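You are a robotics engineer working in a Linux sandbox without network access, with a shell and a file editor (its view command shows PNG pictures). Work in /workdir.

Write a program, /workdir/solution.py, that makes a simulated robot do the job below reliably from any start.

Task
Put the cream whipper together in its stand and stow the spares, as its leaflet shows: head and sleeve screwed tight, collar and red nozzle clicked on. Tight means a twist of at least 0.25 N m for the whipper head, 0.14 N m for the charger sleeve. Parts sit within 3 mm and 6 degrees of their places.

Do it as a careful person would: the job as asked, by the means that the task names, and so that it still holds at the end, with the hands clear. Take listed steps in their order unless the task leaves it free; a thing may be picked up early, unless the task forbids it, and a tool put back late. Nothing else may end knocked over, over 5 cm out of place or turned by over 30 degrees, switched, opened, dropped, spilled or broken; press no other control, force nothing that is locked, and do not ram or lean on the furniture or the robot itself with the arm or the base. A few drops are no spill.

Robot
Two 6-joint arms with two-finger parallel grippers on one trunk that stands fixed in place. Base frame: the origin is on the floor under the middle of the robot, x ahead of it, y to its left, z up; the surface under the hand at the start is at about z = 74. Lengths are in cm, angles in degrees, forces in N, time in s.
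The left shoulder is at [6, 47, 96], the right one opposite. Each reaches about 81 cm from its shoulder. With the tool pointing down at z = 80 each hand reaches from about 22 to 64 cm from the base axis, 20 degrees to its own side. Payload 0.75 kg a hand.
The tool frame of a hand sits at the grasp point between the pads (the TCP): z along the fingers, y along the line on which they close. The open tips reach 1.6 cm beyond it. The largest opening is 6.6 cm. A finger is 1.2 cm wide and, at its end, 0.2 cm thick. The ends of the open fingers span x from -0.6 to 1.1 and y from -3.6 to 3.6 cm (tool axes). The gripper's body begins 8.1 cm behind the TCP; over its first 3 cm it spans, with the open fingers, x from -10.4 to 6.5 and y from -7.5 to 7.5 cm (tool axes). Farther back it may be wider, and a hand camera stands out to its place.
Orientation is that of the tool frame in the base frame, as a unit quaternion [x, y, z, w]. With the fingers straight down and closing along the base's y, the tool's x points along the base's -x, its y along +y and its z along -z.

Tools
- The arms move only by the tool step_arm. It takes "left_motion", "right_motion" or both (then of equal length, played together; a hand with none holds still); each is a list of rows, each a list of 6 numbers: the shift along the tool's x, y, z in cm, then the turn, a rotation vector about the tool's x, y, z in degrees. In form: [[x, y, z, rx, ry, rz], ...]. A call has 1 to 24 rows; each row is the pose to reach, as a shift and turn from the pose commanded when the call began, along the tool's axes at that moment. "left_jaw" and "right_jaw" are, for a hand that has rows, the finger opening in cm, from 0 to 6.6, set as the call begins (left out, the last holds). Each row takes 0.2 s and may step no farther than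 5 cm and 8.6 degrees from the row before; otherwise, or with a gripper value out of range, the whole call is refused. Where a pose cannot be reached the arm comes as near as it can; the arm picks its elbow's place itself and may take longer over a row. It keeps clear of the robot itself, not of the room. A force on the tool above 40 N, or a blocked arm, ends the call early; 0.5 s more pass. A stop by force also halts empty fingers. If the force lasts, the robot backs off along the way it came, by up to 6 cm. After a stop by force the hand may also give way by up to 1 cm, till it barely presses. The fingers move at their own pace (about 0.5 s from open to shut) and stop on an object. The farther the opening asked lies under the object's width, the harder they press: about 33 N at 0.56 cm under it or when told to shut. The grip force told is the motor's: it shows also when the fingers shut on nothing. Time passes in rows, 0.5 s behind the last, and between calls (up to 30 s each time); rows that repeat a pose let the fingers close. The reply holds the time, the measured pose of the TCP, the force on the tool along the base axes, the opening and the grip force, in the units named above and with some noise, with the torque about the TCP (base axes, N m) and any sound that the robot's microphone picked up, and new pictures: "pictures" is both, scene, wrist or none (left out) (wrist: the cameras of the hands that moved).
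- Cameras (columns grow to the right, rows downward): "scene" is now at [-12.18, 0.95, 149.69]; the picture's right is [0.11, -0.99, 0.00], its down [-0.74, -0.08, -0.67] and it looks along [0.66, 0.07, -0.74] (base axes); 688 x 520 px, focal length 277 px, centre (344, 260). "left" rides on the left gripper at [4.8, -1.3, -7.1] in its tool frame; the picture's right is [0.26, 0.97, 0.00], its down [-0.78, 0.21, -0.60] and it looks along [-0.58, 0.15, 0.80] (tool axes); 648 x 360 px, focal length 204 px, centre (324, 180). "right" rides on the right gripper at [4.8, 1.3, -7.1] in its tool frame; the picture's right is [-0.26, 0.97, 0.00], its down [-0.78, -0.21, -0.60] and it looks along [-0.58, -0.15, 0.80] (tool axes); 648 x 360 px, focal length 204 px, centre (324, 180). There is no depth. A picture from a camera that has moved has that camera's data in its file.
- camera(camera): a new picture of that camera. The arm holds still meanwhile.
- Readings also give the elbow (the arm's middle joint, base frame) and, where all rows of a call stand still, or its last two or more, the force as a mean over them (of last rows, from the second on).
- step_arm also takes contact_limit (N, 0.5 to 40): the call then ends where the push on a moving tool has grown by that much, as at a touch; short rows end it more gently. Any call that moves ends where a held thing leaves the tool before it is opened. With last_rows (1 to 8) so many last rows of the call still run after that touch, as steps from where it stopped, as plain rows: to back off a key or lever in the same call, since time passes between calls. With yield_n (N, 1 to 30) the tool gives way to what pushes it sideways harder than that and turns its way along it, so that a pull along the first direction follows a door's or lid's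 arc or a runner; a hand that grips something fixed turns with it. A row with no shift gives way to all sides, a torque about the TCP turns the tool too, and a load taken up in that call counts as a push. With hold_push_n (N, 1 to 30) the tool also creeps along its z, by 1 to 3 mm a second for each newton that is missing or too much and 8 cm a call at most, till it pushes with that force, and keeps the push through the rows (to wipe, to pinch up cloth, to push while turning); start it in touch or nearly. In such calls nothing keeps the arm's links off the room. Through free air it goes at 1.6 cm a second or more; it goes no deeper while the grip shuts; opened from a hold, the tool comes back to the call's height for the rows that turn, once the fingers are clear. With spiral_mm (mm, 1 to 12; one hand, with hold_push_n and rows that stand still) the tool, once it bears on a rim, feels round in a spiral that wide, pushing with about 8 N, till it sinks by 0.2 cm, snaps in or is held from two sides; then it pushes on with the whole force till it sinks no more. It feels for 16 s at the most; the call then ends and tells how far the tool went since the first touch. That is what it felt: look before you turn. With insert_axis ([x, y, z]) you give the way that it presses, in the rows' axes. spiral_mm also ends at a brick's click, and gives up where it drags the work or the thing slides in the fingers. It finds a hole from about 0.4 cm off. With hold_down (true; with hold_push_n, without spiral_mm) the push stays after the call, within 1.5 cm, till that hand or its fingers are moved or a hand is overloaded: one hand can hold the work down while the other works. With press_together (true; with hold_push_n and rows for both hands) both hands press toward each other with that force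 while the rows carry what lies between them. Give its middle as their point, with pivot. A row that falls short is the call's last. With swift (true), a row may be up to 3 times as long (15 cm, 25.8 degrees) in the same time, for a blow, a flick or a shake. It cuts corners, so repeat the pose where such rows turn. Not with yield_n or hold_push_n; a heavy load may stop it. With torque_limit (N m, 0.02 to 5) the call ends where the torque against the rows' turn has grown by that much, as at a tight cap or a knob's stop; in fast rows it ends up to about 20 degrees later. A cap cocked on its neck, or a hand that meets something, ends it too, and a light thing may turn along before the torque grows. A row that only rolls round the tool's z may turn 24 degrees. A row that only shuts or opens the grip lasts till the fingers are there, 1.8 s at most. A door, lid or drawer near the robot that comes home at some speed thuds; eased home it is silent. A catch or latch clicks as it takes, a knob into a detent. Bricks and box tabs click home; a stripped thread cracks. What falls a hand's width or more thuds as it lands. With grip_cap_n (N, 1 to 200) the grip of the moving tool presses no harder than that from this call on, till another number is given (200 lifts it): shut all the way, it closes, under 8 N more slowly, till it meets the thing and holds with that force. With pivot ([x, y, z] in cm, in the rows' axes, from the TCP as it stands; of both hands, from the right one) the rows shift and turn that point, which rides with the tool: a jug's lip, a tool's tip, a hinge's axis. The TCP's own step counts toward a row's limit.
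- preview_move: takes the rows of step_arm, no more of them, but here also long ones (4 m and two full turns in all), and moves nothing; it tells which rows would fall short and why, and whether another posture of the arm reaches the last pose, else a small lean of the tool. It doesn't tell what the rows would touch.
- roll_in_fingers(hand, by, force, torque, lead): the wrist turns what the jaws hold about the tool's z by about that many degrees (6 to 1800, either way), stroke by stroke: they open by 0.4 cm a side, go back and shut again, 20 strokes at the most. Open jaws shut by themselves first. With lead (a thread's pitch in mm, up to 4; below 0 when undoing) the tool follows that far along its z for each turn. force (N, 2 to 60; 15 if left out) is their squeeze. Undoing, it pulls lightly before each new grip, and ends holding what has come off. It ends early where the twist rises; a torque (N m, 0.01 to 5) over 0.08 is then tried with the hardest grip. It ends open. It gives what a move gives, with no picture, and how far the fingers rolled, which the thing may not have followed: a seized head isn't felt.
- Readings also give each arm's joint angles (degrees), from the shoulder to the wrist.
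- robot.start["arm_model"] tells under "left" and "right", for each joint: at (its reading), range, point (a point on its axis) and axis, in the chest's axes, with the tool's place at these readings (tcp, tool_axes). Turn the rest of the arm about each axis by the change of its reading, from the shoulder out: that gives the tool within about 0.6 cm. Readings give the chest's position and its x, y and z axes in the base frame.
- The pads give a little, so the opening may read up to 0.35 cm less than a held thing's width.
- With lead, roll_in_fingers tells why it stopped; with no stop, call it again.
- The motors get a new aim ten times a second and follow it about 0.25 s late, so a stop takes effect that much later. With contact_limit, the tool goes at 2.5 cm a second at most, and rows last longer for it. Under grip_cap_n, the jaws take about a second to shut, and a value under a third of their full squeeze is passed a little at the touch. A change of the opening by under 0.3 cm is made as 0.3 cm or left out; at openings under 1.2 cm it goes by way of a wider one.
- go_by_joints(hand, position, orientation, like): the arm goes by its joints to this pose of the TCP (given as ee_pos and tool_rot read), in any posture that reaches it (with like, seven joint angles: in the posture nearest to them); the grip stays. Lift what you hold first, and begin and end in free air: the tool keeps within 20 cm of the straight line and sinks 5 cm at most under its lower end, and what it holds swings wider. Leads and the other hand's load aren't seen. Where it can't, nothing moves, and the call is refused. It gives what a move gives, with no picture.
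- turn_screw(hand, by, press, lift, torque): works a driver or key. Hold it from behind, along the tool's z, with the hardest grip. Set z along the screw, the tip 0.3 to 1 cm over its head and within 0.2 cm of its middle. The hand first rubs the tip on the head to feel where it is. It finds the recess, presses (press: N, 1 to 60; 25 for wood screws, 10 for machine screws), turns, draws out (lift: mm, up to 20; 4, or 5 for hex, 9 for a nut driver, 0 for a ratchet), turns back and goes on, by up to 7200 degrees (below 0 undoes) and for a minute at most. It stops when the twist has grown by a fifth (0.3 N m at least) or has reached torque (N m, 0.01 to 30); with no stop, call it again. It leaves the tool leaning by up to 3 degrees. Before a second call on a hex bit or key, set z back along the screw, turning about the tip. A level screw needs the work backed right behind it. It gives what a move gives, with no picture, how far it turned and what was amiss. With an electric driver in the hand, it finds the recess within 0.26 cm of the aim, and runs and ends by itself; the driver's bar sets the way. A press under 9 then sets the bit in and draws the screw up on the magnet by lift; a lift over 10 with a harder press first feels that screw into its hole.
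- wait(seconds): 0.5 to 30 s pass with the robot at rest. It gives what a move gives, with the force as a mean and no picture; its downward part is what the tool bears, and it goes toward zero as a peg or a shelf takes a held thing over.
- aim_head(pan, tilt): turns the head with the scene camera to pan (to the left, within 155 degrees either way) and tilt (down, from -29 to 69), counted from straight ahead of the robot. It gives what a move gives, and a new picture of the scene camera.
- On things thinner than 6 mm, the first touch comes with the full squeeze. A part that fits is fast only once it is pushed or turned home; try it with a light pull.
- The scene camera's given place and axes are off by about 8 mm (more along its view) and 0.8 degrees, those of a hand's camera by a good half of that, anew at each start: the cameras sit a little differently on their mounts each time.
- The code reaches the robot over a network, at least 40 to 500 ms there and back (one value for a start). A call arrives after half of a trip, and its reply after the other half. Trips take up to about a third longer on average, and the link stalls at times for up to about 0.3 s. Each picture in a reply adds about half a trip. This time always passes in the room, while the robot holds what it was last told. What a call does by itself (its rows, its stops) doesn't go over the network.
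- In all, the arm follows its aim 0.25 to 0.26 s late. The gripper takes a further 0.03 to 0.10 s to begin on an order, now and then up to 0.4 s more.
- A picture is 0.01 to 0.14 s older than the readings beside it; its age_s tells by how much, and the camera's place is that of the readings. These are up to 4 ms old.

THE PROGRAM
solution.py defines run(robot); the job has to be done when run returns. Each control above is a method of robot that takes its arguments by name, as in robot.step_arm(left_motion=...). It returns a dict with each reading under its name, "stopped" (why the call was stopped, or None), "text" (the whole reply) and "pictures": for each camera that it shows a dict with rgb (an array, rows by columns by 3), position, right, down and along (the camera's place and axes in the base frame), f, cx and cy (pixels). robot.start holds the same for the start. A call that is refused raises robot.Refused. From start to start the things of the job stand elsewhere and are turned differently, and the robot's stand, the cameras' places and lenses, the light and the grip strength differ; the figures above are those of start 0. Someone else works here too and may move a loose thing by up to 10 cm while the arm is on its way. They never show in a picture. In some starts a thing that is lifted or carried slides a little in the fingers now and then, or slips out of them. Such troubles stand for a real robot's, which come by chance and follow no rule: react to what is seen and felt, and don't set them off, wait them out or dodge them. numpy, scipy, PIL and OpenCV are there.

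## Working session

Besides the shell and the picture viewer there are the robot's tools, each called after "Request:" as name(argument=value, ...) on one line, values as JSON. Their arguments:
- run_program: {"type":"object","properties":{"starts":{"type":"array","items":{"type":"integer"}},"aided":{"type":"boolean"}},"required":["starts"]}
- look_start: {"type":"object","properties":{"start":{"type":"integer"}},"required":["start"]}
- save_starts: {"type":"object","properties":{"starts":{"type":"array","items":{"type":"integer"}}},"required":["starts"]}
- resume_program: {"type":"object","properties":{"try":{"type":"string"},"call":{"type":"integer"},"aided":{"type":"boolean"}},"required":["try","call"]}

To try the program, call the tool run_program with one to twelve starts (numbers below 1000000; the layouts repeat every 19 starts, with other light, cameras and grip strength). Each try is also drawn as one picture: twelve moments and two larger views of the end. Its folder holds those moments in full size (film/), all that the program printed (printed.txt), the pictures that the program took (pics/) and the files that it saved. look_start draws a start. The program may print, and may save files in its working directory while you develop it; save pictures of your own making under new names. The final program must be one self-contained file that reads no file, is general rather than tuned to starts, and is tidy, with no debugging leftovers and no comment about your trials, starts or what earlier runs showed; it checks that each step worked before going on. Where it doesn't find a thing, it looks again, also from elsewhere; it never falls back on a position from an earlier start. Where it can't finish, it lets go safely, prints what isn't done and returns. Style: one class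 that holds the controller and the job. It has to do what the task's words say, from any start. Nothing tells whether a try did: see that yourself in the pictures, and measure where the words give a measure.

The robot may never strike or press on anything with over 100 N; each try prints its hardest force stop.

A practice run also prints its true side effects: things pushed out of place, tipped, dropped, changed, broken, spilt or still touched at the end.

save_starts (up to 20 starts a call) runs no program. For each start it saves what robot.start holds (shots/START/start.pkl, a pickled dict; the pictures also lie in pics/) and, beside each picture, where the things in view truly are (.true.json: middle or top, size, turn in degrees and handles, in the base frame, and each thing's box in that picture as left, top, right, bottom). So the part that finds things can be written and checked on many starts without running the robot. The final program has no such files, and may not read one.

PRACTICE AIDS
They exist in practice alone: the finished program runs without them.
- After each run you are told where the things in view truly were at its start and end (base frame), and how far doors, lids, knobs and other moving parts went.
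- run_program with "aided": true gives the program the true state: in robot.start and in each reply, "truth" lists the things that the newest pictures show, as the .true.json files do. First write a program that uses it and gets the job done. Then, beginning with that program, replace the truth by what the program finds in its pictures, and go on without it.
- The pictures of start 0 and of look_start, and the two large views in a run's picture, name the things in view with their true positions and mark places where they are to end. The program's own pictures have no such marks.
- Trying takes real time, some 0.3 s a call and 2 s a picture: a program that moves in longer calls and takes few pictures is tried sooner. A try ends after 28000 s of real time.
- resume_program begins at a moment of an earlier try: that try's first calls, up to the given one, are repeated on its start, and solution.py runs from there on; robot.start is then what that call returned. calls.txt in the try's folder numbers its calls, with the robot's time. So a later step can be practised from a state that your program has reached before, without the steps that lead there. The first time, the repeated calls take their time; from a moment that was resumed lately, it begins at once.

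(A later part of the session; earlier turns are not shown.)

```bash
cd /workdir && cat dev/src/30_calib* dev/src/40_vision*
```

```text
    # ------------------------------------------------------------ pictures and calibration
    def camera_pose(self, view, errors=None):
        """Where a hand's picture was truly taken, given the errors of its arm."""
        errors = view.arm.errors if errors is None else errors
        return compose(self.tool(view.arm, view.q, errors), self.mount_pose(view.arm, errors[..., 6:12]))

    @staticmethod
    def mount_pose(arm, errors):
        place, rotation = MOUNTS[arm.name]
        return place + errors[..., :3], turn(errors[..., 3:]) @ turn(rotation)

    def look(self, arm=None):
        """A new picture from a hand's camera, or from the head's."""
        name = arm.name if arm else "scene"
        picture = self.call("camera", camera=name)["pictures"][name]
        axes = Rotation.from_matrix(np.column_stack([picture[key] for key in ("right", "down", "along")]))
        view = Record(arm=arm, rgb=np.ascontiguousarray(picture["rgb"]), f=picture["f"],
                      centre=np.array([picture["cx"], picture["cy"]]) - 0.5,
                      pose=(np.array(picture["position"]), axes.as_matrix()), q=arm and arm.q,
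                      robot=[(each, each.q, each.opening) for each in self.arms])
        if arm:
            view.pose = self.camera_pose(view)
        return view

    def finger_outline(self, arm, view, mount):
        """Pixels along the open fingers' outline, and the normals toward its bright side."""
        eye = Record(pose=self.mount_pose(arm, mount), f=view.f, centre=view.centre)
        pixels, normals = [], []
        for side, (start, end, bright, count) in product((-1, 1), FINGER_EDGES):
            pixels.append(project(eye, (np.linspace(start, end, count) + Y * WIDE / 2) * [1, side, 1]))
            along = unit(pixels[-1][-1] - pixels[-1][0])
            normals.append(np.tile(side * bright * along[::-1] * [-1, 1], (count, 1)))
        return np.vstack(pixels), np.vstack(normals)

    def calibrate_mount(self, arm, views):
        """Finds how a camera sits on its hand from the outline of the fingers, which all its pictures share."""
        stack = np.sort([view.rgb.max(2) for view in views], axis=0)
        image = cv2.GaussianBlur(stack[len(views) // 3:].mean(0).astype(np.float32), (0, 0), 0.8)
        for reach in (30, 20, 10, 5, 3, 3):
            pixels, normals = self.finger_outline(arm, views[0], arm.mount)
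            steps = np.arange(-reach - 1, reach + 1.1, 0.5)
            values = sample(image, pixels[:, None] + normals[:, None] * steps[:, None])
            rise = values[:, 4:] - values[:, :-4]
            miss = steps[2] + 0.5 * peak(rise, (rise / (values[:, :-4] + (20 if reach > 5 else 1e4))).argmax(1))
            good = (rise.max(1) > 15) & (np.abs(pixels - views[0].centre) < views[0].centre - 3).all(1)
            slope = np.stack([((self.finger_outline(arm, views[0], arm.mount + 0.01 * step)[0] - pixels)
                               * normals).sum(1) / 0.01 for step in np.eye(6)], 1)
            change, prior = np.zeros(6), np.repeat([1.0, 0.5], 3) * reach / 3
            for scale in (1, 0.5, 0.25, 0.15):
                weight = good / (1 + ((miss - slope @ change) / (scale * reach)) ** 2)
                change = np.linalg.solve((slope.T * weight) @ slope + np.diag(prior),
                                         slope.T @ (weight * miss) - prior * arm.mount)
            arm.mount = arm.mount + change
        if np.median(np.abs(miss)) > 0.8:
            raise RuntimeError(f"the {arm.name} camera doesn't show its fingers as expected")

    def open_pixels(self, view):
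        """Where in a picture the robot itself doesn't stand in the way."""
        mask = np.ones(view.rgb.shape[:2], np.uint8)
        for arm, q, opening in view.robot:
            place, rotation = self.tool(arm, q)
            for side, piece in product((-1, 1), FINGER_PIECES):
                corners = [(0.35 + way * half, side * (opening / 2 + out), z)
                           for z, out, half in piece for way in (-1, 1)]
                corners = (place + np.array(corners) @ rotation.T - view.pose[0]) @ view.pose[1]
                if corners[:, 2].max() > 0.5:
                    pixels = corners[:, :2] / np.maximum(corners[:, 2:], 0.2) * view.f + view.centre
                    cv2.fillConvexPoly(mask, cv2.convexHull(np.round(pixels).astype(np.int32)), 0)
            if arm is not view.arm:
                centres, radii = self.arm_balls(arm, q, np.array(BODY_BALLS))
                for centre, radius in zip(centres[0], radii):
                    if (centre - view.pose[0]) @ view.pose[1][:, 2] > radius + 1:
                        rim = about(unit(centre - view.pose[0]), np.arange(0, 360, 30)) @ unit(
                            np.cross(centre - view.pose[0], view.pose[1][:, 1]))
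                        cv2.fillConvexPoly(mask, project(view, centre + radius * rim).astype(np.int32), 0)
        return cv2.erode(mask, np.ones((5, 5), np.uint8))

    def landmarks(self, views):
        """Spots that show in several pictures: their rough places, and rows (view, spot, u, v, size)."""
        finder = cv2.SIFT_create(900, contrastThreshold=0.018, enable_precise_upscale=True)
        spots = []
        for view in views:
            mask = cv2.erode(self.open_pixels(view), np.ones((7, 7), np.uint8))
            keys, looks = finder.detectAndCompute(cv2.cvtColor(view.rgb, cv2.COLOR_RGB2GRAY), mask)
            spots.append(Record(marks=np.array([(*key.pt, key.size) for key in keys]),
                                looks=np.sqrt(looks / looks.sum(1, keepdims=True))) if len(keys) > 12 else None)
        links = []
        for i, j in product(range(len(views)), repeat=2):
            if i <= j or not spots[i] or not spots[j]:
                continue
            unlike = np.sqrt(np.maximum(2 - 2 * spots[i].looks @ spots[j].looks.T, 0))
            best, two = unlike.argmin(1), np.partition(unlike, 1, axis=1)
            kept = np.flatnonzero((two[:, 0] < 0.82 * two[:, 1]) & (unlike.argmin(0)[best] == np.arange(len(best))))
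            a, b = spots[i].marks[kept, :2], spots[j].marks[best[kept], :2]
            plane = unit(np.cross(views[j].pose[0] - views[i].pose[0], rays(views[i], a)))
            near = np.abs((plane * rays(views[j], b)).sum(1)) < 0.2
            if near.sum() < 12:
                continue
            agree = cv2.findEssentialMat((a[near] - views[i].centre) / views[i].f,
                                         (b[near] - views[j].centre) / views[j].f,
                                         np.eye(3), cv2.RANSAC, 0.99, 0.006, 200)[1]
            if agree is not None and agree.sum() >= 11:
                links += [(two[k, 0], (i, k), (j, best[k])) for k in kept[near][agree[:, 0] > 0]]
        track_of = {}
        for _, a, b in sorted(links):
            first, second = track_of.setdefault(a, dict([a])), track_of.setdefault(b, dict([b]))
            if not set(first) & set(second):
                first.update(second)
                track_of.update({member: first for member in second.items()})
        places, rows = [], []
        for track in {id(track): track for track in track_of.values()}.values():
            eyes = np.array([views[i].pose[0] for i in track])
            sights = np.array([rays(views[i], spots[i].marks[k, :2]) for i, k in track.items()])
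            across = np.eye(3) - sights[:, :, None] * sights[:, None]
            if len(track) < 3 or np.linalg.eigvalsh(across.mean(0))[0] < 0.01:
                continue
            place = np.linalg.solve(across.sum(0), np.einsum("nij,nj->i", across, eyes))
            if angle_between(place - eyes, sights).max() < 12:
                rows += [(i, len(places), *spots[i].marks[k]) for i, k in track.items()]
                places.append(place)
        return np.array(places), np.array(rows)

    def calibrate(self, views):
        for arm in self.arms:
            self.calibrate_mount(arm, [view for view in views if view.arm is arm])
            arm.errors[6:12] = arm.mount
        for view in views:
            view.pose = self.camera_pose(view)
        places, rows = self.landmarks(views)
        if len(places) < 60:
            raise RuntimeError("too few landmarks to calibrate the arms")
        return self.adjust(views, places, np.full(places.shape, 30.0), rows)

    def adjust(self, views, first_places, doubts, rows):
        """Finds the joints' offsets by making all pictures agree on the landmarks.  Returns the sure ones."""
        places = first_places.copy()
        seen_in, spot = rows[:, 0].astype(int), rows[:, 1].astype(int)
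        # Unknowns: the errors of each arm, and a little play in each picture.
        expected = np.concatenate([np.pad(arm.mount, 6) for arm in self.arms] + [np.zeros(6 * len(views))])
        spread = np.concatenate([ERROR_SPREAD] * 2 + [np.repeat([0.015, 0.04], 3)] * len(views))
        errors = expected.copy()
        for sweep in range(16):
            miss, by_place = np.zeros((len(rows), 2)), np.zeros((len(rows), 2, 3))
            normal, pull = np.diag(spread ** -2.0), (expected - errors) / spread ** 2
            coupling = np.zeros((len(places), len(errors), 3))
            stray = np.zeros(len(rows))
            for i, view in enumerate(views):
                own, here = np.r_[18 * (view.arm.side > 0) + np.arange(18), 36 + 6 * i + np.arange(6)], seen_in == i
                trials = errors[own] + np.vstack([np.zeros(len(own)), 1e-3 * np.eye(len(own))])
                eye, axes = compose(self.camera_pose(view, trials[:, :-6]), (trials[:, -6:-3], turn(trials[:, -3:])))
                pixels = project(Record(pose=(eye[:, None], axes), f=view.f, centre=view.centre), places[spot[here]])
                view.pose = eye[0], axes[0]
                blur = 0.25 + 0.04 * rows[here, 4]
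                stray[here] = norm(rows[here, 2:4] - pixels[0]) / blur
                weight = 1 / blur / np.hypot(1, stray[here] / max(1.5, 40 * 0.6 ** sweep))
                miss[here] = (rows[here, 2:4] - pixels[0]) * weight[:, None]
                moved = project(view, places[spot[here]] + 1e-3 * np.eye(3)[:, None])
                by_place[here] = np.moveaxis(moved - pixels[0], 0, 2) * 1e3 * weight[:, None, None]
                by_error = np.moveaxis(pixels[1:] - pixels[0], 0, 2) * 1e3 * weight[:, None, None]
                normal[np.ix_(own, own)] += np.einsum("nki,nkj->ij", by_error, by_error)
                pull[own] += np.einsum("nki,nk->i", by_error, miss[here])
                coupling[np.ix_(spot[here], own)] += np.swapaxes(by_error, 1, 2) @ by_place[here]
            firmness, place_pull = np.eye(3) / doubts[:, None] ** 2, (first_places - places) / doubts ** 2
            np.add.at(firmness, spot, np.swapaxes(by_place, 1, 2) @ by_place)
            np.add.at(place_pull, spot, np.einsum("nki,nk->ni", by_place, miss))
            give = np.linalg.inv(firmness)
            passed = coupling @ give
            change = np.linalg.solve(normal - np.tensordot(passed, coupling, ([0, 2], [0, 2])),
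                                     pull - np.einsum("nij,nj->i", passed, place_pull))
            places += np.clip(np.einsum("nij,nj->ni", give, place_pull - change @ coupling), -10, 10)
            errors += change
        if np.median(stray) > 2:
            raise RuntimeError("the pictures don't agree on where the arms are")
        self.arms[0].errors, self.arms[1].errors = errors[:18], errors[18:36]
        return places[(np.bincount(spot, stray < 2.5) >= 3) & (np.trace(give, axis1=1, axis2=2) < 0.2)]

    def survey(self):
        """Pictures of the whole table from both hands."""
        views = []
        for arm in self.arms:
            for posture in SURVEY[arm.name]:
                self.travel(arm, posture)
                self.call("wait", seconds=0.5)
                views.append(self.look(arm))
        return views

    # ------------------------------------------------------------ fitting shapes to pictures
    @staticmethod
    def hidden_by(thing, points, eye):
        """Which points a thing hides from an eye."""
        start = (points - thing.pose[0]) @ thing.pose[1]
        way = unit(eye - points) @ thing.pose[1]
        hidden = np.zeros(len(points), bool)
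        if thing.shape.plate:
            ahead = (thing.shape.plate[2] - start[:, 2]) / np.maximum(way[:, 2], 1e-6)
            hidden = (ahead > 0.1) & (np.abs(start + ahead[:, None] * way) < thing.shape.plate)[:, :2].all(1)
        for piece in thing.shape.pieces:
            offset = piece.at + Z * (piece.z[0] + piece.z[-1]) / 2 - start
            nearest = np.clip((offset * way).sum(1), 0, norm(eye - points))
            depth = piece.bound ** 2 - norm(offset - nearest[:, None] * way) ** 2
            near = (depth > 0) & ~hidden
            if near.any():
                half = np.sqrt(depth[near])
                steps = np.geomspace(np.maximum(nearest[near] - half, 0.1), nearest[near] + half + 0.1, 16)
                passed = start[near] - piece.at + steps[..., None] * way[near]
                hidden[near] = (norm(passed[..., :2]) < np.interp(passed[..., 2], piece.z, piece.r) - 0.02).any(0)
        return hidden

    def contour(self, thing, eye, streaks=False):
        """Points and tangents along the edges of a thing that show from an eye, or also along its streaks of light."""
        shape, (place, rotation) = thing.shape, thing.pose
        local = (eye - place) @ rotation
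        facing = np.einsum("nkj,nj->nk", shape.rims[:, 2:], local - shape.rims[:, 0]) > 0
        sharp = (shape.rims[:, 2] * shape.rims[:, 3]).sum(1) < 0.5
        edges = [shape.rims[np.where(sharp, facing.any(1), facing[:, 0] != facing[:, 1]), :2]]
        sight = local - shape.flanks[:, :3]
        radius, outward, upward = shape.flanks[:, 3:].T[..., None]
        grazing = (radius - upward / outward * sight[:, 2:]) / np.maximum(norm(sight[:, :2]), 1e-6)[:, None]
        toward = unit(sight * [1, 1, 0])
        for side in (-1, 1, -0.5, 0.5, -0.2, 0.2) if streaks else (-1, 1):
            angle = side * np.arccos(np.clip(grazing, -1, 1))
            out = np.cos(angle) * toward + np.sin(angle) * toward[:, [1, 0, 2]] * [-1, 1, 0]
            edges.append(np.stack([shape.flanks[:, :3] + radius * out, outward * Z - upward * out],
                                  1)[np.abs(grazing[:, 0]) < 0.95])
        edges = np.concatenate(edges) @ rotation.T
        edges = edges[~self.hidden_by(thing, place + edges[:, 0], eye)]
        return place + edges[:, 0], edges[:, 1]

    def prepare(self, view):
        """Adds to a picture its slopes of tone, the run of its edges, and where the robot isn't in the way."""
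        tone = cv2.GaussianBlur(view.rgb.astype(np.float32), (0, 0), 0.7)
        level = cv2.blur(tone.mean(2), (15, 15))[..., None] + 30
        view.slopes = [cv2.Scharr(tone, -1, *way, scale=1 / 32) / level for way in ((1, 0), (0, 1))]
        uu, vv, uv = (cv2.GaussianBlur(np.einsum("ijk,ijk->ij", view.slopes[a], view.slopes[b]) / 3, (0, 0), 0.6)
                      for a, b in ((0, 0), (1, 1), (0, 1)))
        shading = cv2.morphologyEx(uu + vv, cv2.MORPH_OPEN, np.ones((5, 5), np.uint8))
        view.open, view.covered = np.pad(self.open_pixels(view)[2:-2, 2:-2], 2), False
        energy = uu + vv + np.clip(1.5 * shading, 0, 6 * FAINT ** 2) + FAINT ** 2 / 2 + 2 * np.quantile(uu + vv, 0.3)
        view.grain = np.dstack([uu - vv, 2 * uv, energy]) * (view.open / energy)[..., None]
        return view

    def shows(self, view, points, but=()):
        """Which points nothing hides in a picture."""
        shown = self.in_sight(view, project(view, points))
        for thing in self.things:
            if shown.any() and not any(thing is exempt for exempt in but):
                shown[shown] = ~self.hidden_by(thing, points[shown], view.pose[0])
        return shown

    def edges_in(self, view, thing, hidden_too=False, streaks=False):
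        """A thing's edges in a picture: points, pixels and normals."""
        points, tangents = self.contour(thing, view.pose[0], streaks)
        shown = slice(None) if hidden_too else self.shows(view, points, [thing])
        pixels = project(view, points[shown])
        along = project(view, points[shown] + 0.01 * tangents[shown]) - pixels
        return points[shown], pixels, unit(along[:, ::-1] * [-1, 1])

    @staticmethod
    def crossings(view, pixels, normals, reach):
        """Where along each normal a picture has edges that run the right way, and how clear each is."""
        steps = np.arange(-reach, reach + 0.1, 0.75)
        du, dv = (sample(slope, pixels[:, None] + normals[:, None] * steps[:, None]) for slope in view.slopes)
        nu, nv = normals.T[..., None, None]
        across, along = np.mean((du * nu + dv * nv) ** 2, 2), np.mean((du * nv - dv * nu) ** 2, 2)
        height = np.sqrt(across)
        before, at, after = height[:, :-2], height[:, 1:-1], height[:, 2:]
        places = steps[1:-1] + 0.375 * (before - after) / np.minimum(before - 2 * at + after, -1e-9)
        clear = across / (cv2.dilate(across, np.ones((1, 9), np.uint8)) + 6 * along + FAINT ** 2)
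        is_peak = (at > before) & (at >= after)
        return np.where(is_peak, places, 0), np.where(is_peak, clear[:, 1:-1], 0)

    def fit(self, thing, views, spread, reach=3.0, play=0.5, axes=np.eye(3)):
        """Moves a thing until its edges lie on those in the pictures.  Returns the share that does.

        spread tells how far it may be off: shifts along, and turns about, the axes."""
        spread = np.concatenate([np.maximum(spread, 1e-4), np.full(2 * len(views), play)])
        moved, matched = np.zeros(len(spread)), np.zeros(1)
        for blurs in ((reach, reach, 0.7 * reach), (0.7 * reach, 0.5 * reach, 1.0, 1.0), (0.8, 0.7, 0.7, 0.7)):
            middle, slopes, places, weights = self.middle(thing), [], [], []
            for i, view in enumerate(views):
                points, pixels, normals = self.edges_in(view, thing)
                if len(points) < 4:
                    continue
                by_shift = ((project(view, points + 1e-3 * np.eye(3)[:, None]) - pixels) * normals).sum(2).T * 1e3
                slope = np.zeros((len(points), len(spread)))
                slope[:, :6] = np.hstack([by_shift @ axes, np.radians(np.cross(points - middle, by_shift)) @ axes])
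                slope[:, 6 + 2 * i:8 + 2 * i] = normals
                found = self.crossings(view, pixels + moved[6 + 2 * i:8 + 2 * i], normals, 2 * blurs[0] + 3)
                for kept, new in zip((slopes, places, weights), (slope, *found)):
                    kept.append(new)
            if not slopes:
                return 0.0
            slope, places, weights = np.vstack(slopes), np.vstack(places), np.vstack(weights)
            change = np.zeros(len(spread))
            for blur in blurs:
                odds = weights * np.exp(-0.5 * ((places - (slope @ change)[:, None]) / blur) ** 2)
                matched = odds.max(1)
                odds /= (odds.sum(1, keepdims=True) + 0.25) * (2 * blur) ** 2
                firmness = (slope.T * odds.sum(1)) @ slope + np.diag(spread ** -2.0)
                change = np.linalg.solve(firmness, slope.T @ (odds * places).sum(1) - moved / spread ** 2)
            moved += change
            thing.pose = compose((middle + axes @ change[:3], turn(axes @ change[3:6])),
                                 (thing.pose[0] - middle, thing.pose[1]))
        return matched.mean()
```

```bash
cd /workdir && cat dev/src/45_find*
```

```text
    # ------------------------------------------------------------ finding things
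    def match(self, thing, views, shifts):
        """How well the run of the pictures' edges suits a thing, for each of some shifts."""
        total, count = np.zeros(len(shifts)), np.full(len(shifts), 3.0 * len(views) + 10)
        wide = norm(shifts).max() > 2.5
        for view in views:
            if wide and not self.in_sight(view, project(view, self.middle(thing) + shifts[::7])).any():
                continue
            points, _, normals = self.edges_in(view, thing, wide or view.covered, thing.kind == "collar")
            stride = 1 + len(points) // (32 if wide and not thing.shape.knobs else 70)
            (nu, nv), points = normals[::stride].T, points[::stride]
            if len(points):
                local = sum(np.float32(part @ view.pose[1]) for part in (points - view.pose[0], shifts[:, None]))
                grain = sample(view.grain, local[..., :2] * (view.f / np.maximum(local[..., 2:], 0.01))
                               + np.float32(view.centre)).reshape(len(shifts), -1)
                total += grain @ np.float32([nu ** 2 - nv ** 2, 2 * nu * nv, 0 * nu]).T.ravel()
                count += np.sqrt(grain[:, 2::3].sum(1) * len(points))
        return total / count

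    def best_of(self, thing, views, poses, shifts, toll=0.01):
        """Puts a thing at the pose and shift that suit the pictures best."""
        found = []
        for thing.pose in poses:
            scores = self.match(thing, views, shifts) - toll * norm(shifts)
            found.append((scores.max(), (thing.pose[0] + shifts[scores.argmax()], thing.pose[1])))
        score, thing.pose = max(found, key=lambda each: each[0])
        return score

    @staticmethod
    def in_sight(view, pixels):
        return sample(view.open, pixels) > 0

    def chart(self, view, ground):
        """Adds to a picture where it shows each spot of the ground, and in what tint against the bare table."""
        view.ground, sight = np.float32(project(view, ground).clip(-9, 9999)), view.pose[0] - ground
        view.shown = self.in_sight(view, view.ground) & (sight[..., 2] > 0.45 * norm(sight))
        for thing in self.things:
            if thing.kind == "leaflet":
                view.shown[view.shown.copy()] = ~self.hidden_by(thing, ground[view.shown], view.pose[0])
        view.tints = np.log(sample(view.rgb, view.ground) + np.float32(8)) @ TINT_AXES
        table = view.shown & (np.abs(ground - [42, 5, TABLE]) < [18, 40, 1]).all(-1)
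        view.tints -= np.median(view.tints[table if table.sum() > 0.2 * view.shown.sum() else view.shown], 0)

    def overview(self, views):
        """The table from above: the tint that most pictures show, and how near an edge is in every one of them."""
        tints, edges = [], []
        for view in views:
            edge, clear = (cv2.GaussianBlur(cv2.remap(each, view.ground, None, cv2.INTER_LINEAR), (0, 0), 2.5)
                           for each in (np.hypot(view.grain[..., 0], view.grain[..., 1]), np.float32(view.open)))
            shown = view.shown & (clear > 0.6)
            tints.append(np.where(shown[..., None], view.tints, 9))
            edges.append(np.where(shown, edge / (clear + 0.01), 9))
        count, edge = np.sum(np.less(edges, 9), 0), np.minimum(np.min(edges, 0), 0.8)
        tint = np.take_along_axis(np.sort(np.stack(tints, -1)), count[..., None, None] // 2, -1)[..., 0]
        bare = cv2.erode(np.uint8((edge < 0.25) & (norm(tint / [0.5, 0.12, 0.15]) < 1)), np.ones((7, 7), np.uint8))
        table = cv2.morphologyEx(np.pad(bare, 50), cv2.MORPH_CLOSE, np.ones((95, 95), np.uint8))[50:-50, 50:-50]
        return Record(views=views, tint=tint, edge=edge, bare=bare, trust=np.minimum(count / 3, 1) ** 2, table=table)

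    @staticmethod
    def likeness(kind, overview):
        wanted = KINDS[kind].tint
        return overview.trust / (1 + norm((overview.tint - wanted) / ([0.35, 0.15, 0.15] + 0.3 * norm(wanted[1:]))) ** 4)

    def floor_under(self, spots):
        """The height of the table, or of a plate on it."""
        floor = np.full(spots.shape[:-1], TABLE)
        for thing in self.things:
            if thing.kind in ("block", "stand"):
                over = (np.abs((spots - thing.pose[0]) @ thing.pose[1]) < thing.shape.plate)[..., :2].all(-1)
                floor = np.where(over, thing.pose[0][2] + thing.shape.plate[2], floor)
        return floor

    @staticmethod
    def resting(shape, spot, tilt, yaw):
        """The pose of a shape that rests on a spot, its middle over it."""
        rotation = about(Z, yaw) @ about(Y, tilt)
        return spot - rotation[:, 2] * [1, 1, 0] * shape.height / 2 - Z * (shape.rims[:, 0] @ rotation[2]).min(), rotation

    def hunches(self, kind, overview):
        """Patches of spots at which something of a kind's tint stands, the likeliest first."""
        radius = KINDS[kind].shape.pieces[0].r.max()
        edged = np.clip(overview.edge / 0.2 - 0.3 if radius > 2 else overview.edge * overview.table / 0.2 - 1, 0, 1)
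        looks = cv2.blur(self.likeness(kind, overview) * edged, [int(1.6 * radius / CELL) | 1] * 2)
        likely = looks > max(0.2 * looks.max(), 0.03)
        spots, looks = GROUND[likely], looks[likely]
        spots[:, 2] = self.floor_under(spots)
        for thing in self.things:
            free = self.distance_to(thing, spots + [[0.9 * Z], [1.7 * Z]]).min(0) > 0.6 * min(radius, 1.2)
            spots, looks = spots[free], looks[free]
        patch = (spots // 10) @ [100, 1, 0]
        return [spots[patch == each] for each in sorted(set(patch), key=lambda each: -looks[patch == each].max())]

    @staticmethod
    def yaws(shape, tilt, step):
        """Yaws between which a shape's ends move by about a step."""
        return [0] if not shape.knobs and tilt % 180 == 0 else np.arange(0, 360, min(57 * step / shape.bound, 30))

    def examine(self, kind, views, spots, step=0.8):
        """The thing of a kind that best suits the pictures at one of some spots, whichever way it rests."""
        shape, centre, choices = KINDS[kind].shape, spots.mean(0), []
        for tilt in KINDS[kind].rests:
            thing = Record(kind=kind, shape=shape, host=None)
            poses = [self.resting(shape, centre, tilt, yaw) for yaw in self.yaws(shape, tilt, step)]
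            thing.score = self.best_of(thing, views, poses, spots - centre, 0)
            if thing.score > 0.15:
                self.fit(thing, views, [0.3, 0.3, 0.08, 0, 0, 10], reach=2)
                thing.score = self.match(thing, views, np.zeros((1, 3)))[0] * self.roundness(thing, views)
            thing.score -= 0.06 * (tilt != KINDS[kind].rests[0])
            choices.append(thing)
        return max(choices, key=lambda thing: thing.score)

    def roundness(self, thing, views):
        """1 where most pictures show edges of all directions at a small thing, less where it is just a straight edge."""
        middle, shares = self.middle(thing), []
        for view in views if thing.shape.bound < 2 else []:
            patch = middle + disc(1, 0.11) @ swing(Z, unit(middle - view.pose[0])).T * thing.shape.bound
            grain = sample(view.grain, project(view, patch))
            if grain[:, 2].mean() > 0.7 and self.shows(view, middle[None], [thing])[0]:
                shares.append((norm(grain[:, :2]).sum() - norm(grain[:, :2].sum(0))) / grain[:, 2].sum())
        return np.clip(np.quantile(shares, 0.3) / 0.16, 0.4, 1) if shares else 1

    def find_leaflets(self, scene, views):
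        """The leaflets lean back in a row behind the things, where the head's camera shows them whole."""
        for y in (10, -58):
            leaflet = Record(kind="leaflet", shape=LEAFLET, host=None)
            poses = [self.resting(LEAFLET, np.array([67, y, TABLE]), -60, yaw) for yaw in np.arange(-9, 10, 1.5)]
            if self.best_of(leaflet, [scene], poses, disc(24, 0.3) * [0.6, 1, 1], 0) > 0.25:
                self.best_of(leaflet, views, [(leaflet.pose[0], pose[1]) for pose in poses], disc(7, 0.3))
                self.fit(leaflet, views, [1, 1, 0.2, 0, 1, 2])
                self.things.append(leaflet)

    def find_plate(self, kind, overview):
        """The stand or the block: an oblong of its tint with other tints around, either way round."""
        shape, looks, found = KINDS[kind].shape, self.likeness(kind, overview), []
        patch = GROUND[:141, :141] - GROUND[70, 70]
        for yaw in range(0, 180, 5):
            outside = (np.abs(patch @ about(Z, yaw)) - shape.plate)[..., :2].max(-1)
            inside, around = outside < 0, np.abs(outside - 1.2) < 0.8
            score = cv2.filter2D(looks, -1, inside / inside.sum() - around / around.sum())
            found.append((score.max(), yaw, GROUND.reshape(-1, 3)[score.argmax()] - 0.9 * Z))
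        _, yaw, spot = max(found)
        thing = Record(kind=kind, shape=shape, host=None)
        poses = [self.resting(shape, spot, 0, yaw + way + off) for way in (0, 180) for off in range(-6, 7, 2)]
        self.best_of(thing, overview.views, poses, disc(1.8, 0.15))
        thing.score = self.fit(thing, overview.views, [0.5, 0.5, 0.5, 0, 0, 3])
        return thing

    @staticmethod
    def cover(thing, views):
        """Blots a thing's turned pieces out of the pictures, so that their edges aren't taken for another's."""
        corners = (thing.pose[0] + thing.shape.corners @ thing.pose[1].T).reshape(len(thing.shape.solids), -1, 3)
        for view, (solid, points) in product(views, zip(thing.shape.solids, corners)):
            view.covered = True
            if solid[-1] and ((points - view.pose[0]) @ view.pose[1][:, 2]).min() > 0.5:
                outline = cv2.convexHull(project(view, points).round().astype(np.int32))
                for image in (view.open, view.grain):
                    cv2.fillConvexPoly(image, outline, 0)
                    cv2.polylines(image, [outline], True, 0, 2 if thing.shape.plate else 4)

    def find(self, kinds, views):
        """Finds one more thing for each of these kinds in some pictures, the clearest first.  Returns those found."""
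        for view in views:
            self.chart(view, GROUND + Z * (self.floor_under(GROUND)[..., None] - TABLE))
        for thing in self.things[1:]:
            self.cover(thing, views)
        found, wanted, tried = [], list(kinds), {}
        for share in (0.75, 0.5):
            for kind in list(wanted):
                overview = self.overview(views)
                if KINDS[kind].shape.plate:
                    choices = [self.find_plate(kind, overview)]
                else:
                    patches = {(kind, *spots[0] // 10): spots for spots in self.hunches(kind, overview)}
                    tried.update({key: self.examine(kind, views, patches[key]) for key in patches.keys() - tried})
                    choices = [tried[key] for key in patches]
                thing = max(choices, key=lambda each: each.score, default=None)
                if thing and thing.score > share * KINDS[kind].score:
                    found.append(thing)
                    wanted.remove(kind)
                    self.things.append(thing)
                    self.cover(thing, views)
                    tried = {key: each for key, each in tried.items() if norm(each.pose[0] - thing.pose[0]) > 8}
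        return found

    def vantage(self, arm, thing, target, distance, taken):
        """The posture from which a hand's camera best shows a spot on a thing, from a new side."""
        eye, axes = self.mount_pose(arm, arm.errors[6:12])
        sight = axes @ unit(np.array([0, -0.3, 1]))
        distances = distance * np.array([1, 1.25, 1.6, 2.1, 2.8])[:, None]
        sights = ATTITUDES @ sight
        eyes = target - distances[..., None] * sights
        q = self.joints_for(arm, (eyes - ATTITUDES @ eye, ATTITUDES))
        cost = (2 * np.log(distances) + np.abs(angle_between(sights, -Z) - 42) / 40
                + np.abs(q - arm.q).max(-1) / 200 + np.where(self.leeway(q) > 3, 0, np.inf)
                + np.maximum(q[..., 4] - 95, 0) / 12 + np.maximum(48 - q[..., 2], 0) / 40
                + sum(np.maximum(60 - angle_between(sights, target - view.pose[0]), 0) / 35 for view in taken))
        order = np.argsort(cost, axis=None)[:np.isfinite(cost).sum()]
        q, eyes = q.reshape(-1, 6)[order], eyes.reshape(-1, 3)[order]
        for first in range(0, len(order), 60):
            batch = slice(first, first + 60)
            free = self.clearance(arm, q[batch], WIDE) > 2
            for other in self.things:
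                if other is not thing:
                    free &= ~self.hidden_by(other, target + unit(eyes[batch] - target), eyes[batch])
            if free.any():
                return q[batch][free.argmax()]
        raise RuntimeError(f"the {arm.name} camera can't get a clear view")

    def glance(self, arm):
        return self.prepare(self.look(arm))

    def close_ups(self, arm, thing, target, count=2, distance=None, taken=(), above=0):
        """Some more pictures of a spot on a thing, each from another side, with the hand above a height all around."""
        views, distance, unknown = list(taken), distance or 10.5 + 1.3 * min(thing.shape.bound, 5), self.unknown
        if above:
            self.unknown = unknown + [Record(shape=shape_of(extra=[(50, 0, 0, above, 35, 70, 0)]), pose=TABLETOP)]
        try:
            for _ in range(count):
                self.travel(arm, self.vantage(arm, thing, target, distance, views))
                if arm.jaw < WIDE:
                    self.set_jaw(arm, WIDE, rows=3)
                views.append(self.glance(arm))
                self.doubtful += [part for part in self.loose() if part is not thing
                                  and norm(part.pose[0] - views[-1].pose[0]) < 33 and self.is_gone(part, views[-1])]
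        finally:
            self.unknown = unknown
        return views

    def take_stock(self):
        """Calibrates the arms and finds all things, keeping high above them meanwhile."""
        self.things, self.unknown = self.things[:1], [Record(shape=UNSEEN, pose=TABLETOP)]
        self.call("aim_head", pan=-3, tilt=50)
        views = self.survey()
        self.calibrate(views)
        self.park(self.arms[1])
        self.find_leaflets(self.glance(None), [self.prepare(view) for view in views])
        plates = self.find(["block", "stand"], views)
        drop = np.mean([thing.pose[0][2] - TABLE for thing in plates] or [0])
        for arm in self.arms:
            arm.errors[14] -= drop
        for each in views + self.things[1:]:
            each.pose = each.pose[0] - drop * Z, each.pose[1]
        self.find([name for name, kind in KINDS.items() if not kind.shape.plate for _ in range(kind.count)], views)
        self.map_table(views)
        for kind in ("stand", "flask"):
            self.confirm(kind, views)
            if self.is_missing(kind):
                self.search(kind)
        self.unknown = [Record(shape=OFF_MAP, pose=TABLETOP)]
        for kind in GRIPS:
            self.confirm(kind, views)

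    def map_table(self, views):
        """Notes the spots that lie well inside the table's edges, and clear of the robot."""
        depth = cv2.distanceTransform(self.overview(views).table, cv2.DIST_L2, 3)[::10, ::5] * CELL
        spots = GROUND[::10, ::5] * [1, 1, 0] + TABLE * Z
        self.inland = spots[(depth > 4.5) & (spots[..., 0] > 28)]
        if not len(self.inland):
            raise RuntimeError("the pictures don't show the table")

    def confirm(self, kind, views):
        """Takes a close look at things of a kind that the survey showed poorly, and notes where a missing one may be."""
        faint = [part for part in self.loose() if part.kind == kind and part.score < 0.7 * KINDS[kind].score]
        for part in faint:
            if not self.is_there(part) and len(faint) < KINDS[kind].count + 2:
                faint += self.find([kind], views)
        for spots in self.hunches(kind, self.overview(views))[:1] if self.is_missing(kind) else []:
            self.last_seen.setdefault(kind, spots.mean(0))

    def is_missing(self, kind):
        return sum(thing.kind == kind for thing in self.things) < KINDS[kind].count

    def is_there(self, part):
        """Whether a close look shows a loose part where it was.  If not, it is forgotten."""
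        try:
            return bool(self.inspect(self.nearest_arm(part.pose[0]), part))
        except RuntimeError:
            self.forget(part, self.middle(part))
            return False

    def keep_track(self):
        """Looks for loose parts that are missing, or that pictures have missed in passing.  Tells whether any was gone."""
        for part in self.loose():
            if any(part is each for each in self.doubtful):
                self.is_there(part)
        self.doubtful = []
        missing = [kind for kind in GRIPS if self.is_missing(kind) and kind not in self.lost]
        for kind in missing:
            try:
                self.search(kind)
            except LookupError:
                self.lost.append(kind)
        return bool(missing)

    def loose(self):
        return [thing for thing in self.things if thing.kind in GRIPS and not thing.host]

    def nearest_arm(self, place):
        return min(self.arms, key=lambda arm: norm(arm.shoulder - place))

    def forget(self, thing, place):
        """Drops a thing from those that are known, and notes where to look for it first."""
        self.things = [each for each in self.things if each is not thing]
        self.last_seen[thing.kind] = np.array([*place[:2], TABLE])

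    def search(self, kind, height=0):
        """Looks for a thing from several sides: where it was seen last, then ever farther off."""
        spots = [spot for spot in np.array(list(product((47, 31, 63), range(43, -33, -15), [TABLE])))
                 if all(self.distance_to(thing, spot + 2 * Z) > 0 for thing in self.things if thing.kind == "leaflet")]
        leads = []
        while spots:
            spot = self.last_seen.get(kind, spots[0])
            if len(leads) < 6 and all(norm(spot - lead) > 3 for lead in leads):
                leads.append(spot)
            else:
                spot = spots.pop(norm(spots - leads[0]).argmin())
            with suppress(RuntimeError):
                views = self.close_ups(self.nearest_arm(spot), None, spot + 2 * Z, 4, 22,
                                       above=max(height, KINDS[kind].shape.height))
                for thing in self.find([kind], views):
                    if kind not in GRIPS or self.is_there(thing):
                        return thing
        raise LookupError(f"the {kind} is nowhere to be seen")

    def riders(self, host):
        """All that is mounted on a thing, from the bottom up."""
        return [each for thing in self.things if thing.host is host for each in (thing, *self.riders(thing))]

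    def shift(self, thing, pose):
        """Notes a new pose for a thing, and with it for all that it bears."""
        for rider in self.riders(thing):
            rider.pose = compose(pose, compose(inverse(thing.pose), rider.pose))
        thing.pose = pose

    def refit(self, thing, views, reach):
        """Corrects a thing's pose by some pictures.  Tells whether they show it."""
        before = thing.pose
        yaws = [yaw for yaw in self.yaws(thing.shape, round(angle_between(thing.pose[1][:, 2], Z), -1), 0.4)
                if min(yaw, 360 - yaw) * thing.shape.bound < 80 * reach]
        score = self.best_of(thing, views, [(before[0], about(Z, yaw) @ before[1]) for yaw in yaws], disc(reach, 0.08))
        self.fit(thing, views, [0.2, 0.2, 0.1, 0, 0, 5 * (len(yaws) > 1)])
        shown = max(score, self.match(thing, views, np.zeros((1, 3)))[0]) > 0.45 * KINDS[thing.kind].score
        thing.pose, after = before, thing.pose
        if shown:
            self.shift(thing, after)
        return shown

    def is_gone(self, thing, view):
        """Whether a picture should show a good part of a thing, and doesn't."""
        shown = len(self.edges_in(view, thing)[0])
        return shown > 30 and self.match(thing, [view], disc(0.4, 0.06)).max() < 0.35 * KINDS[thing.kind].score

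    def mouth_signs(self, sleeve, views):
        """For each picture of an end of the sleeve, how well it suits: the mouth is unevenly lit, the closed end evenly."""
        signs = []
        for view, (height, way) in product(views, ((0, -1), (sleeve.shape.height, 1))):
            face = sleeve.pose[0] + (disc(1, 0.15) + height * Z) @ sleeve.pose[1].T
            if angle_between(view.pose[0] - face[0], way * sleeve.pose[1][:, 2]) < 68 and self.shows(view, face, [sleeve]).all():
                signs.append(way * np.log(0.12 / np.log(sample(view.rgb, project(view, face)).mean(1) + 1).std()))
        return signs

    def inspect(self, arm, part):
        """Measures how a loose part lies, from close by.  Returns the pictures."""
        views = self.close_ups(arm, part, self.middle(part), above=2 * (self.middle(part)[2] - TABLE))
        spots = self.middle(part) + disc(1.2, 0.1)
        spots[:, 2] = self.floor_under(self.middle(part))
        self.forget(part, self.middle(part))
        found = self.examine(part.kind, views, spots, 0.3)
        if found.score < 0.75 * KINDS[part.kind].score:
            views = self.close_ups(arm, part, self.middle(found), taken=views, above=part.shape.height)
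            found = self.examine(part.kind, views, spots, 0.3)
        if found.score < 0.5 * KINDS[part.kind].score or self.is_gone(found, views[-1]):
            raise RuntimeError(f"the {part.kind} isn't where it was")
        part.pose = found.pose
        self.things.append(part)
        if part.kind == "sleeve":
            while abs(sum(self.mouth_signs(part, views))) < 0.8 and len(views) < 5:
                views = self.close_ups(arm, part, self.middle(part), 1, taken=views)
            if sum(self.mouth_signs(part, views)) < 0:
                part.pose = compose(part.pose, (part.shape.height * Z, DOWN))
        return views

    def inspect_seat(self, arm, step):
        """Measures where the host of a step stands, from close by.  Returns the pictures."""
        host, stand = self.named(step.host), self.named("stand")
        self.shift(host, (np.r_[host.pose[0][:2], LEVELS[host.kind]], host.pose[1]))
        views = self.close_ups(arm, host, self.seat(step)[0] + step.rim * Z, above=STAND.height)
        if self.refit(host, views, 1.5) and not self.is_gone(host, views[-1]):
            return views
        things, pile = self.things, [*self.riders(stand), stand]
        for thing in pile:
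            self.forget(thing, thing.pose[0])
        try:
            moved = self.search("stand", max(thing.pose[0][2] + thing.shape.height for thing in pile) - TABLE)
        finally:
            self.things = things
        self.shift(stand, moved.pose)
        raise RuntimeError(f"the {step.host} wasn't where it had been")

    def named(self, kind):
        return next(thing for thing in self.things if thing.kind == kind)

    def seat(self, step):
        return compose(self.named(step.host).pose, (step.seat, np.eye(3)))[0], np.eye(3)
```

```bash
cd /workdir && head -250 dev/src/50_hands*
```

```text
    # ------------------------------------------------------------ choosing grips
    @staticmethod
    def grip_at(tilt, height, depth, aside=0.0):
        """A part's pose in the tool frame, pinched at a height of its own, so far along the fingers."""
        rotation = about(Y, tilt) @ DOWN
        return np.array([PAD[0], aside, depth]) - height * rotation[..., 2], rotation

    def grips_for(self, part):
        """All grips on a part, and how much each counts against a plan."""
        pinches = GRIPS[part.kind].pinches
        grips = [np.concatenate(each) for each in zip(*(self.grip_at(TILTS, *pinch) for pinch in pinches))]
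        return grips, np.concatenate([np.abs(TILTS - 15) / 160 + 0.8 * (k > 0) for k in range(len(pinches))])

    @staticmethod
    def holding(pose, grip, spin=0.0, rise=0.0):
        """The tool's pose that holds a part at a pose, spun about the part's axis and raised."""
        place, rotation = compose((pose[0] + np.multiply.outer(rise, Z), pose[1] @ about(Z, spin)), inverse(grip))
        return place, np.broadcast_to(rotation, place.shape + (3,)).copy()

    def stances(self, arm, part, pose, grips, rises, opening=None):
        """How awkward it is to have a part at a pose and above it, by grip and spin: infinite where it can't be."""
        tools = self.holding(pose, (grips[0][..., None, None, :], grips[1][..., None, None, :, :]),
                             SPINS[:, None], np.array(rises, float))
        q, (_, roll, dip) = self.joints_for(arm, tools), np.moveaxis(tools[1][..., 0, 2, :], -1, 0)
        leeway = np.where(np.ptp(q, axis=-2).max(-1) < 50, self.leeway(q).min(-1), -1)
        gap = np.where((leeway > 0) & (np.abs(roll) < 0.6) & (dip < 0.1), 9.0, 0)
        checks = [(k, opening or GRIPS[part.kind].open) for k in range(len(rises))]
        if rises is ON_TABLE and not part.shape.knobs:
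            checks.append((0, 0))  # Nothing else may stand between the fingers.
        for k, jaw in checks:
            fits = gap > 0.12
            if fits.any():
                gap[fits] = np.minimum(gap[fits], self.clearance(arm, q[fits][:, k], jaw, part))
        return (np.where(gap > 0.12, 0.6 / np.maximum(gap, 0.12), np.inf) + 6 / (4 + np.maximum(leeway, 0))
                + 2 * np.abs(roll) + np.maximum(62 - q[..., 0, 2], 0) / 15)

    def options(self, part, pose, rises=ON_TABLE, wanted=True):
        """The stances of both arms in all grips on a part, or in the wanted ones."""
        grips, tolls = self.grips_for(part)
        costs = np.full((2, len(tolls), len(SPINS)), np.inf)
        for arm, cost, chosen in zip(self.arms, costs, np.broadcast_to(wanted, costs.shape[:2])):
            cost[chosen] = self.stances(arm, part, pose, (grips[0][chosen], grips[1][chosen]), rises)
        return costs + tolls[:, None]

    def free_spots(self, part):
        """Spots on the table with room around them, first those that both arms reach well."""
        room = np.min([self.distance_to(thing, self.inland + 0.9 * Z) - thing.shape.height / 4
                       for thing in self.things if thing is not part], 0)
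        room = np.minimum(room, 6) - 0.15 * norm(self.inland - [33, 0, TABLE])
        for _ in range(10):
            spot = self.inland[room.argmax()]
            room[norm(self.inland - spot) < 7] = -99
            yield spot

    def stopovers(self, part, spot):
        """Poses in which a part could be set down on a spot, and whether it would stand shakily."""
        for tilt in KINDS[part.kind].rests:
            for yaw in range(0, 360, 30) if tilt % 180 else [0]:
                pose = self.resting(part.shape, spot, tilt, yaw)
                corners = pose[0] + part.shape.corners @ pose[1].T
                if all(self.distance_to(thing, corners).min() > 1 for thing in self.things if thing is not part):
                    yield pose, not tilt and part.shape.height > 5 * part.shape.pieces[0].r[1]

    def plan(self, part, step):
        """The easiest way to get a part to a step's seat, or without a step just out of the way."""
        spins = self.options(part, part.pose)
        taking = spins.min(2)
        giving = self.options(part, self.seat(step), step.rises).min(2) if step else np.full(taking.shape, np.inf)
        ways = [(taking + giving, None)]
        for tried, spot in enumerate(self.free_spots(part)):
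            if np.isinf(taking).all() or min(costs.min() for costs, _ in ways) < max(6, 2 * tried + 4):
                break
            for pose, shaky in self.stopovers(part, spot):
                stop = self.options(part, pose, wanted=np.isfinite(np.minimum(taking, giving))).min(2) + shaky
                ways.append((taking + stop + min((stop + giving).min(), 20) + 0.5, pose))
        costs, stopover = min(ways, key=lambda way: way[0].min())
        side, k = np.unravel_index(costs.argmin(), costs.shape)
        return Record(part=part, cost=costs.min(), arm=self.arms[side], stopover=stopover,
                      grip=[each[k] for each in self.grips_for(part)[0]], spin=SPINS[spins[side, k].argmin()])

    def hindrance(self, part):
        """The loose part that stands in the way of taking another."""
        things, costs = self.things, []
        for other in self.loose():
            if other is not part and norm(other.pose[0] - part.pose[0]) < 12:
                self.things = [thing for thing in things if thing is not other]
                costs.append((min(self.options(part, part.pose).min(), 20 + norm(other.pose[0] - part.pose[0])), other))
        self.things = things
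        if not costs:
            raise RuntimeError(f"no hand gets at the {part.kind}")
        return min(costs, key=lambda each: each[0])[1]

    # ------------------------------------------------------------ taking and leaving
    def pick(self, way):
        """Takes a loose part, after a last look from right above it."""
        arm, part, grip, spin = way.arm, way.part, way.grip, way.spin
        arm.point = PAD
        self.set_jaw(arm, GRIPS[part.kind].open)
        self.travel(arm, self.joints_for(arm, self.holding(part.pose, grip, spin, 3.5)))
        view = self.glance(arm)
        if self.is_gone(part, view) or not self.refit(part, [*way.views, view], 0.3):
            raise RuntimeError(f"the {part.kind} has moved")
        self.settle(arm, self.holding(part.pose, grip, spin, 3.2), 0.15, 2)
        goal = self.holding(part.pose, grip, spin)
        if not self.slide(arm, goal) or norm(self.tool(arm)[0] - goal[0]) > 0.9:
            raise RuntimeError(f"the fingers don't get around the {part.kind}")
        self.settle(arm, goal, 0.07, 3)
        self.shut(arm, part, grip, GRIPS[part.kind].width)
        self.lift(arm, 3.5)

    def shut(self, arm, part, grip, width):
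        """Shuts the fingers on a part, which they square up and centre between them."""
        self.set_jaw(arm, 0, GRIPS[part.kind].force, 6)
        if not -0.45 < arm.opening - width < 0.03:
            raise RuntimeError(f"the fingers didn't get the {part.kind}")
        place, rotation = compose(inverse(self.tool(arm)), part.pose)
        height = (PAD - place) @ rotation[:, 2]
        pinched = (place + rotation[:, 2] * height) * [1, 0, 1] + grip[0] * Y
        rotation = swing(rotation[:, 2], rotation[:, 2] * [1, 0, 1]) @ rotation
        arm.held, arm.grip, arm.width = part, (pinched - rotation[:, 2] * height, rotation), width

    def lift(self, arm, rise):
        place, rotation = self.tool(arm)
        self.slide(arm, (place + rise * Z, rotation))

    def carried(self, arm):
        """The pose of the part in a hand."""
        arm.held.pose = compose(self.tool(arm), arm.grip)
        return arm.held.pose

    def has_slid(self, arm, view):
        """Whether a held part has slid between the pads, by a picture and, if that says so, by one more from higher up.

        Its new place is noted."""
        part, tool, ticks = arm.held, self.tool(arm), disc(2.4, 0.08)[:, [0, 2, 1]]
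        shifts, pose = ticks @ tool[1].T, self.carried(arm)
        swings = [compose(tool, compose((PAD, about(Y, tilt)), (arm.grip[0] - PAD, arm.grip[1])))
                  for tilt in range(-48, 49, 6)]
        views = [view]
        while True:
            kept = [self.best_of(part, [each], [pose], shifts[norm(shifts) < 0.3]) for each in views]
            shifted = self.best_of(part, views, [pose], shifts), part.pose
            swung = self.best_of(part, views, swings, shifts) - 0.08, part.pose
            part.pose = found = max(shifted, swung, key=lambda each: each[0])[1]
            slid = all(self.match(part, [each], np.zeros((1, 3)))[0] > 1.1 * score + 0.05 for each, score in zip(views, kept))
            if not slid or len(views) > 1:
                break
            self.lift(arm, 2.5)
            # The camera rides with the part, so only the background has changed.
            views.append(self.glance(arm))
            views[1].pose = view.pose
        if slid:
            arm.grip = compose(inverse(tool), found)
        self.carried(arm)
        return slid

    def lower(self, arm, pose, spin, rise, force, speed=0.25):
        """Moves a held part down toward a pose with a push.  Returns by how much its foot then misses the pose."""
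        self.slide(arm, self.holding(pose, arm.grip, spin, rise), speed, np.r_[-force * Z, 0, 0, 0])
        return self.carried(arm)[0] - pose[0]

    def relax(self, arm):
        self.follow(arm, np.tile(arm.q, (2, 1)), np.zeros(6))

    def release(self, arm, rise=3.0):
        """Takes the push off, opens the fingers a little and draws them up."""
        self.relax(arm)
        arm.held = None
        self.set_jaw(arm, max(arm.width, arm.opening) + ROOM, rows=3)
        if rise:
            self.lift(arm, rise)

    def hover(self, arm, pose, rises):
        """Carries a held part to above a pose.  Returns the spin that suits the arm, and a picture from there."""
        for _ in range(3):
            costs = self.stances(arm, arm.held, pose, arm.grip, rises)
            if np.isinf(costs.min()):
                costs = self.stances(arm, arm.held, pose, arm.grip, np.maximum(rises, 0.8), arm.opening + 0.4)
            if np.isinf(costs.min()):
                raise RuntimeError(f"the {arm.held.kind} can't be placed in this grip")
            spin = SPINS[costs.argmin()]
            self.travel(arm, self.joints_for(arm, self.holding(pose, arm.grip, spin, rises[-1])))
            view = self.glance(arm)
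            if not self.has_slid(arm, view):
                break
        arm.point = arm.grip[0]
        return spin, view

    def set_down(self, arm, pose):
        """Puts a held part on the table."""
        part = arm.held
        spin = self.hover(arm, pose, ON_TABLE)[0]
        self.settle(arm, self.holding(pose, arm.grip, spin, 1), 0.15, 2)
        miss = self.lower(arm, pose, spin, -0.05, 1.5)
        part.pose = pose[0] + miss * [1, 1, 0], part.pose[1] if part.shape.knobs else pose[1]
        self.release(arm)

    # ------------------------------------------------------------ joining
    def sink(self, arm, step, aim, spin, rise):
        """Lowers a held part bit by bit until it bears on something or is in.  Returns by how much it misses its aim."""
        snaps, lowest = self.snaps, step.caught - 0.4
        for level in np.linspace(rise, lowest, 2 + int((rise - lowest) / 1.3))[1:]:
            miss = self.lower(arm, aim, spin, level, 3)
            if miss[2] > level + 0.6:
                break
        if step.click and miss[2] < (step.caught if step.clear > step.rim else step.rim + 0.3):
            for force in range(8, 30, 4):
                if self.snaps == snaps:
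                    miss = self.lower(arm, aim, spin, max(miss[2] - 0.3, 0), force, 0.15)
        return miss

    def insert(self, arm, step, views):
        """Brings a held part into its seat, and tells whether it clicked.

        Where it bears on the rim, it is tried again at the likeliest place beside that."""
        host, snaps = self.named(step.host), self.snaps
        spin, view = self.hover(arm, self.seat(step), step.rises)
        if self.is_gone(host, view) or not self.refit(host, [*views, view], 0.3):
            raise RuntimeError(f"the {step.host} has moved")
        seat, rise, shifts = self.seat(step), step.clear, disc(0.6, 0.04)
        belief = prior = (1 + (norm(shifts) / 0.15) ** 2) ** -2.0
        reach = np.exp(-0.5 * (norm(shifts[:, None] - shifts) / 0.1) ** 2)
        for tried in range(16):
            if tried % 4 == 2 and self.has_slid(arm, self.glance(arm)):
                belief, rise = prior, step.clear
            aim = seat[0] + shifts[(reach @ belief).argmax()], seat[1]
            self.settle(arm, self.holding(aim, arm.grip, spin, rise + 0.35), 0.4 * step.slack, 4)
            miss = self.sink(arm, step, aim, spin, rise)
            if miss[2] < step.caught or self.snaps > snaps:
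                if not step.click:
                    self.lower(arm, (aim[0] + miss * [1, 1, 0], aim[1]), spin, max(miss[2] - 0.8, 0), 4)
                return self.snaps > snaps
            belief = belief * np.where(norm((seat[0] + shifts - aim[0] - miss)[:, :2]) < step.slack, 0.15, 1)
            rise = max(step.rim, miss[2])
        raise RuntimeError(f"the {step.kind} doesn't go into its place")

    def best_stance(self, part, grips, rises, opening, rate):
        """The arm, the grip's number and the costs of its spins that rate best for work on a mounted part."""
        choices = [(arm, k, costs) for arm in self.arms
                   for k, costs in enumerate(self.stances(arm, part, (part.pose[0], np.eye(3)), grips, rises, opening))]
        arm, k, costs = min(choices, key=lambda choice: rate(*choice[1:]))
        if np.isinf(costs.min()):
            raise RuntimeError(f"no hand gets at the {part.kind}")
        return arm, k, costs

    def press(self, part, step):
        """Presses a part with the lower corners of both fingertips, across earlier presses.  Tells whether it is home."""
        height, opening = step.press
        tilts, pose, snaps = np.arange(-50, 51, 10.0), (part.pose[0], np.eye(3)), self.snaps
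```

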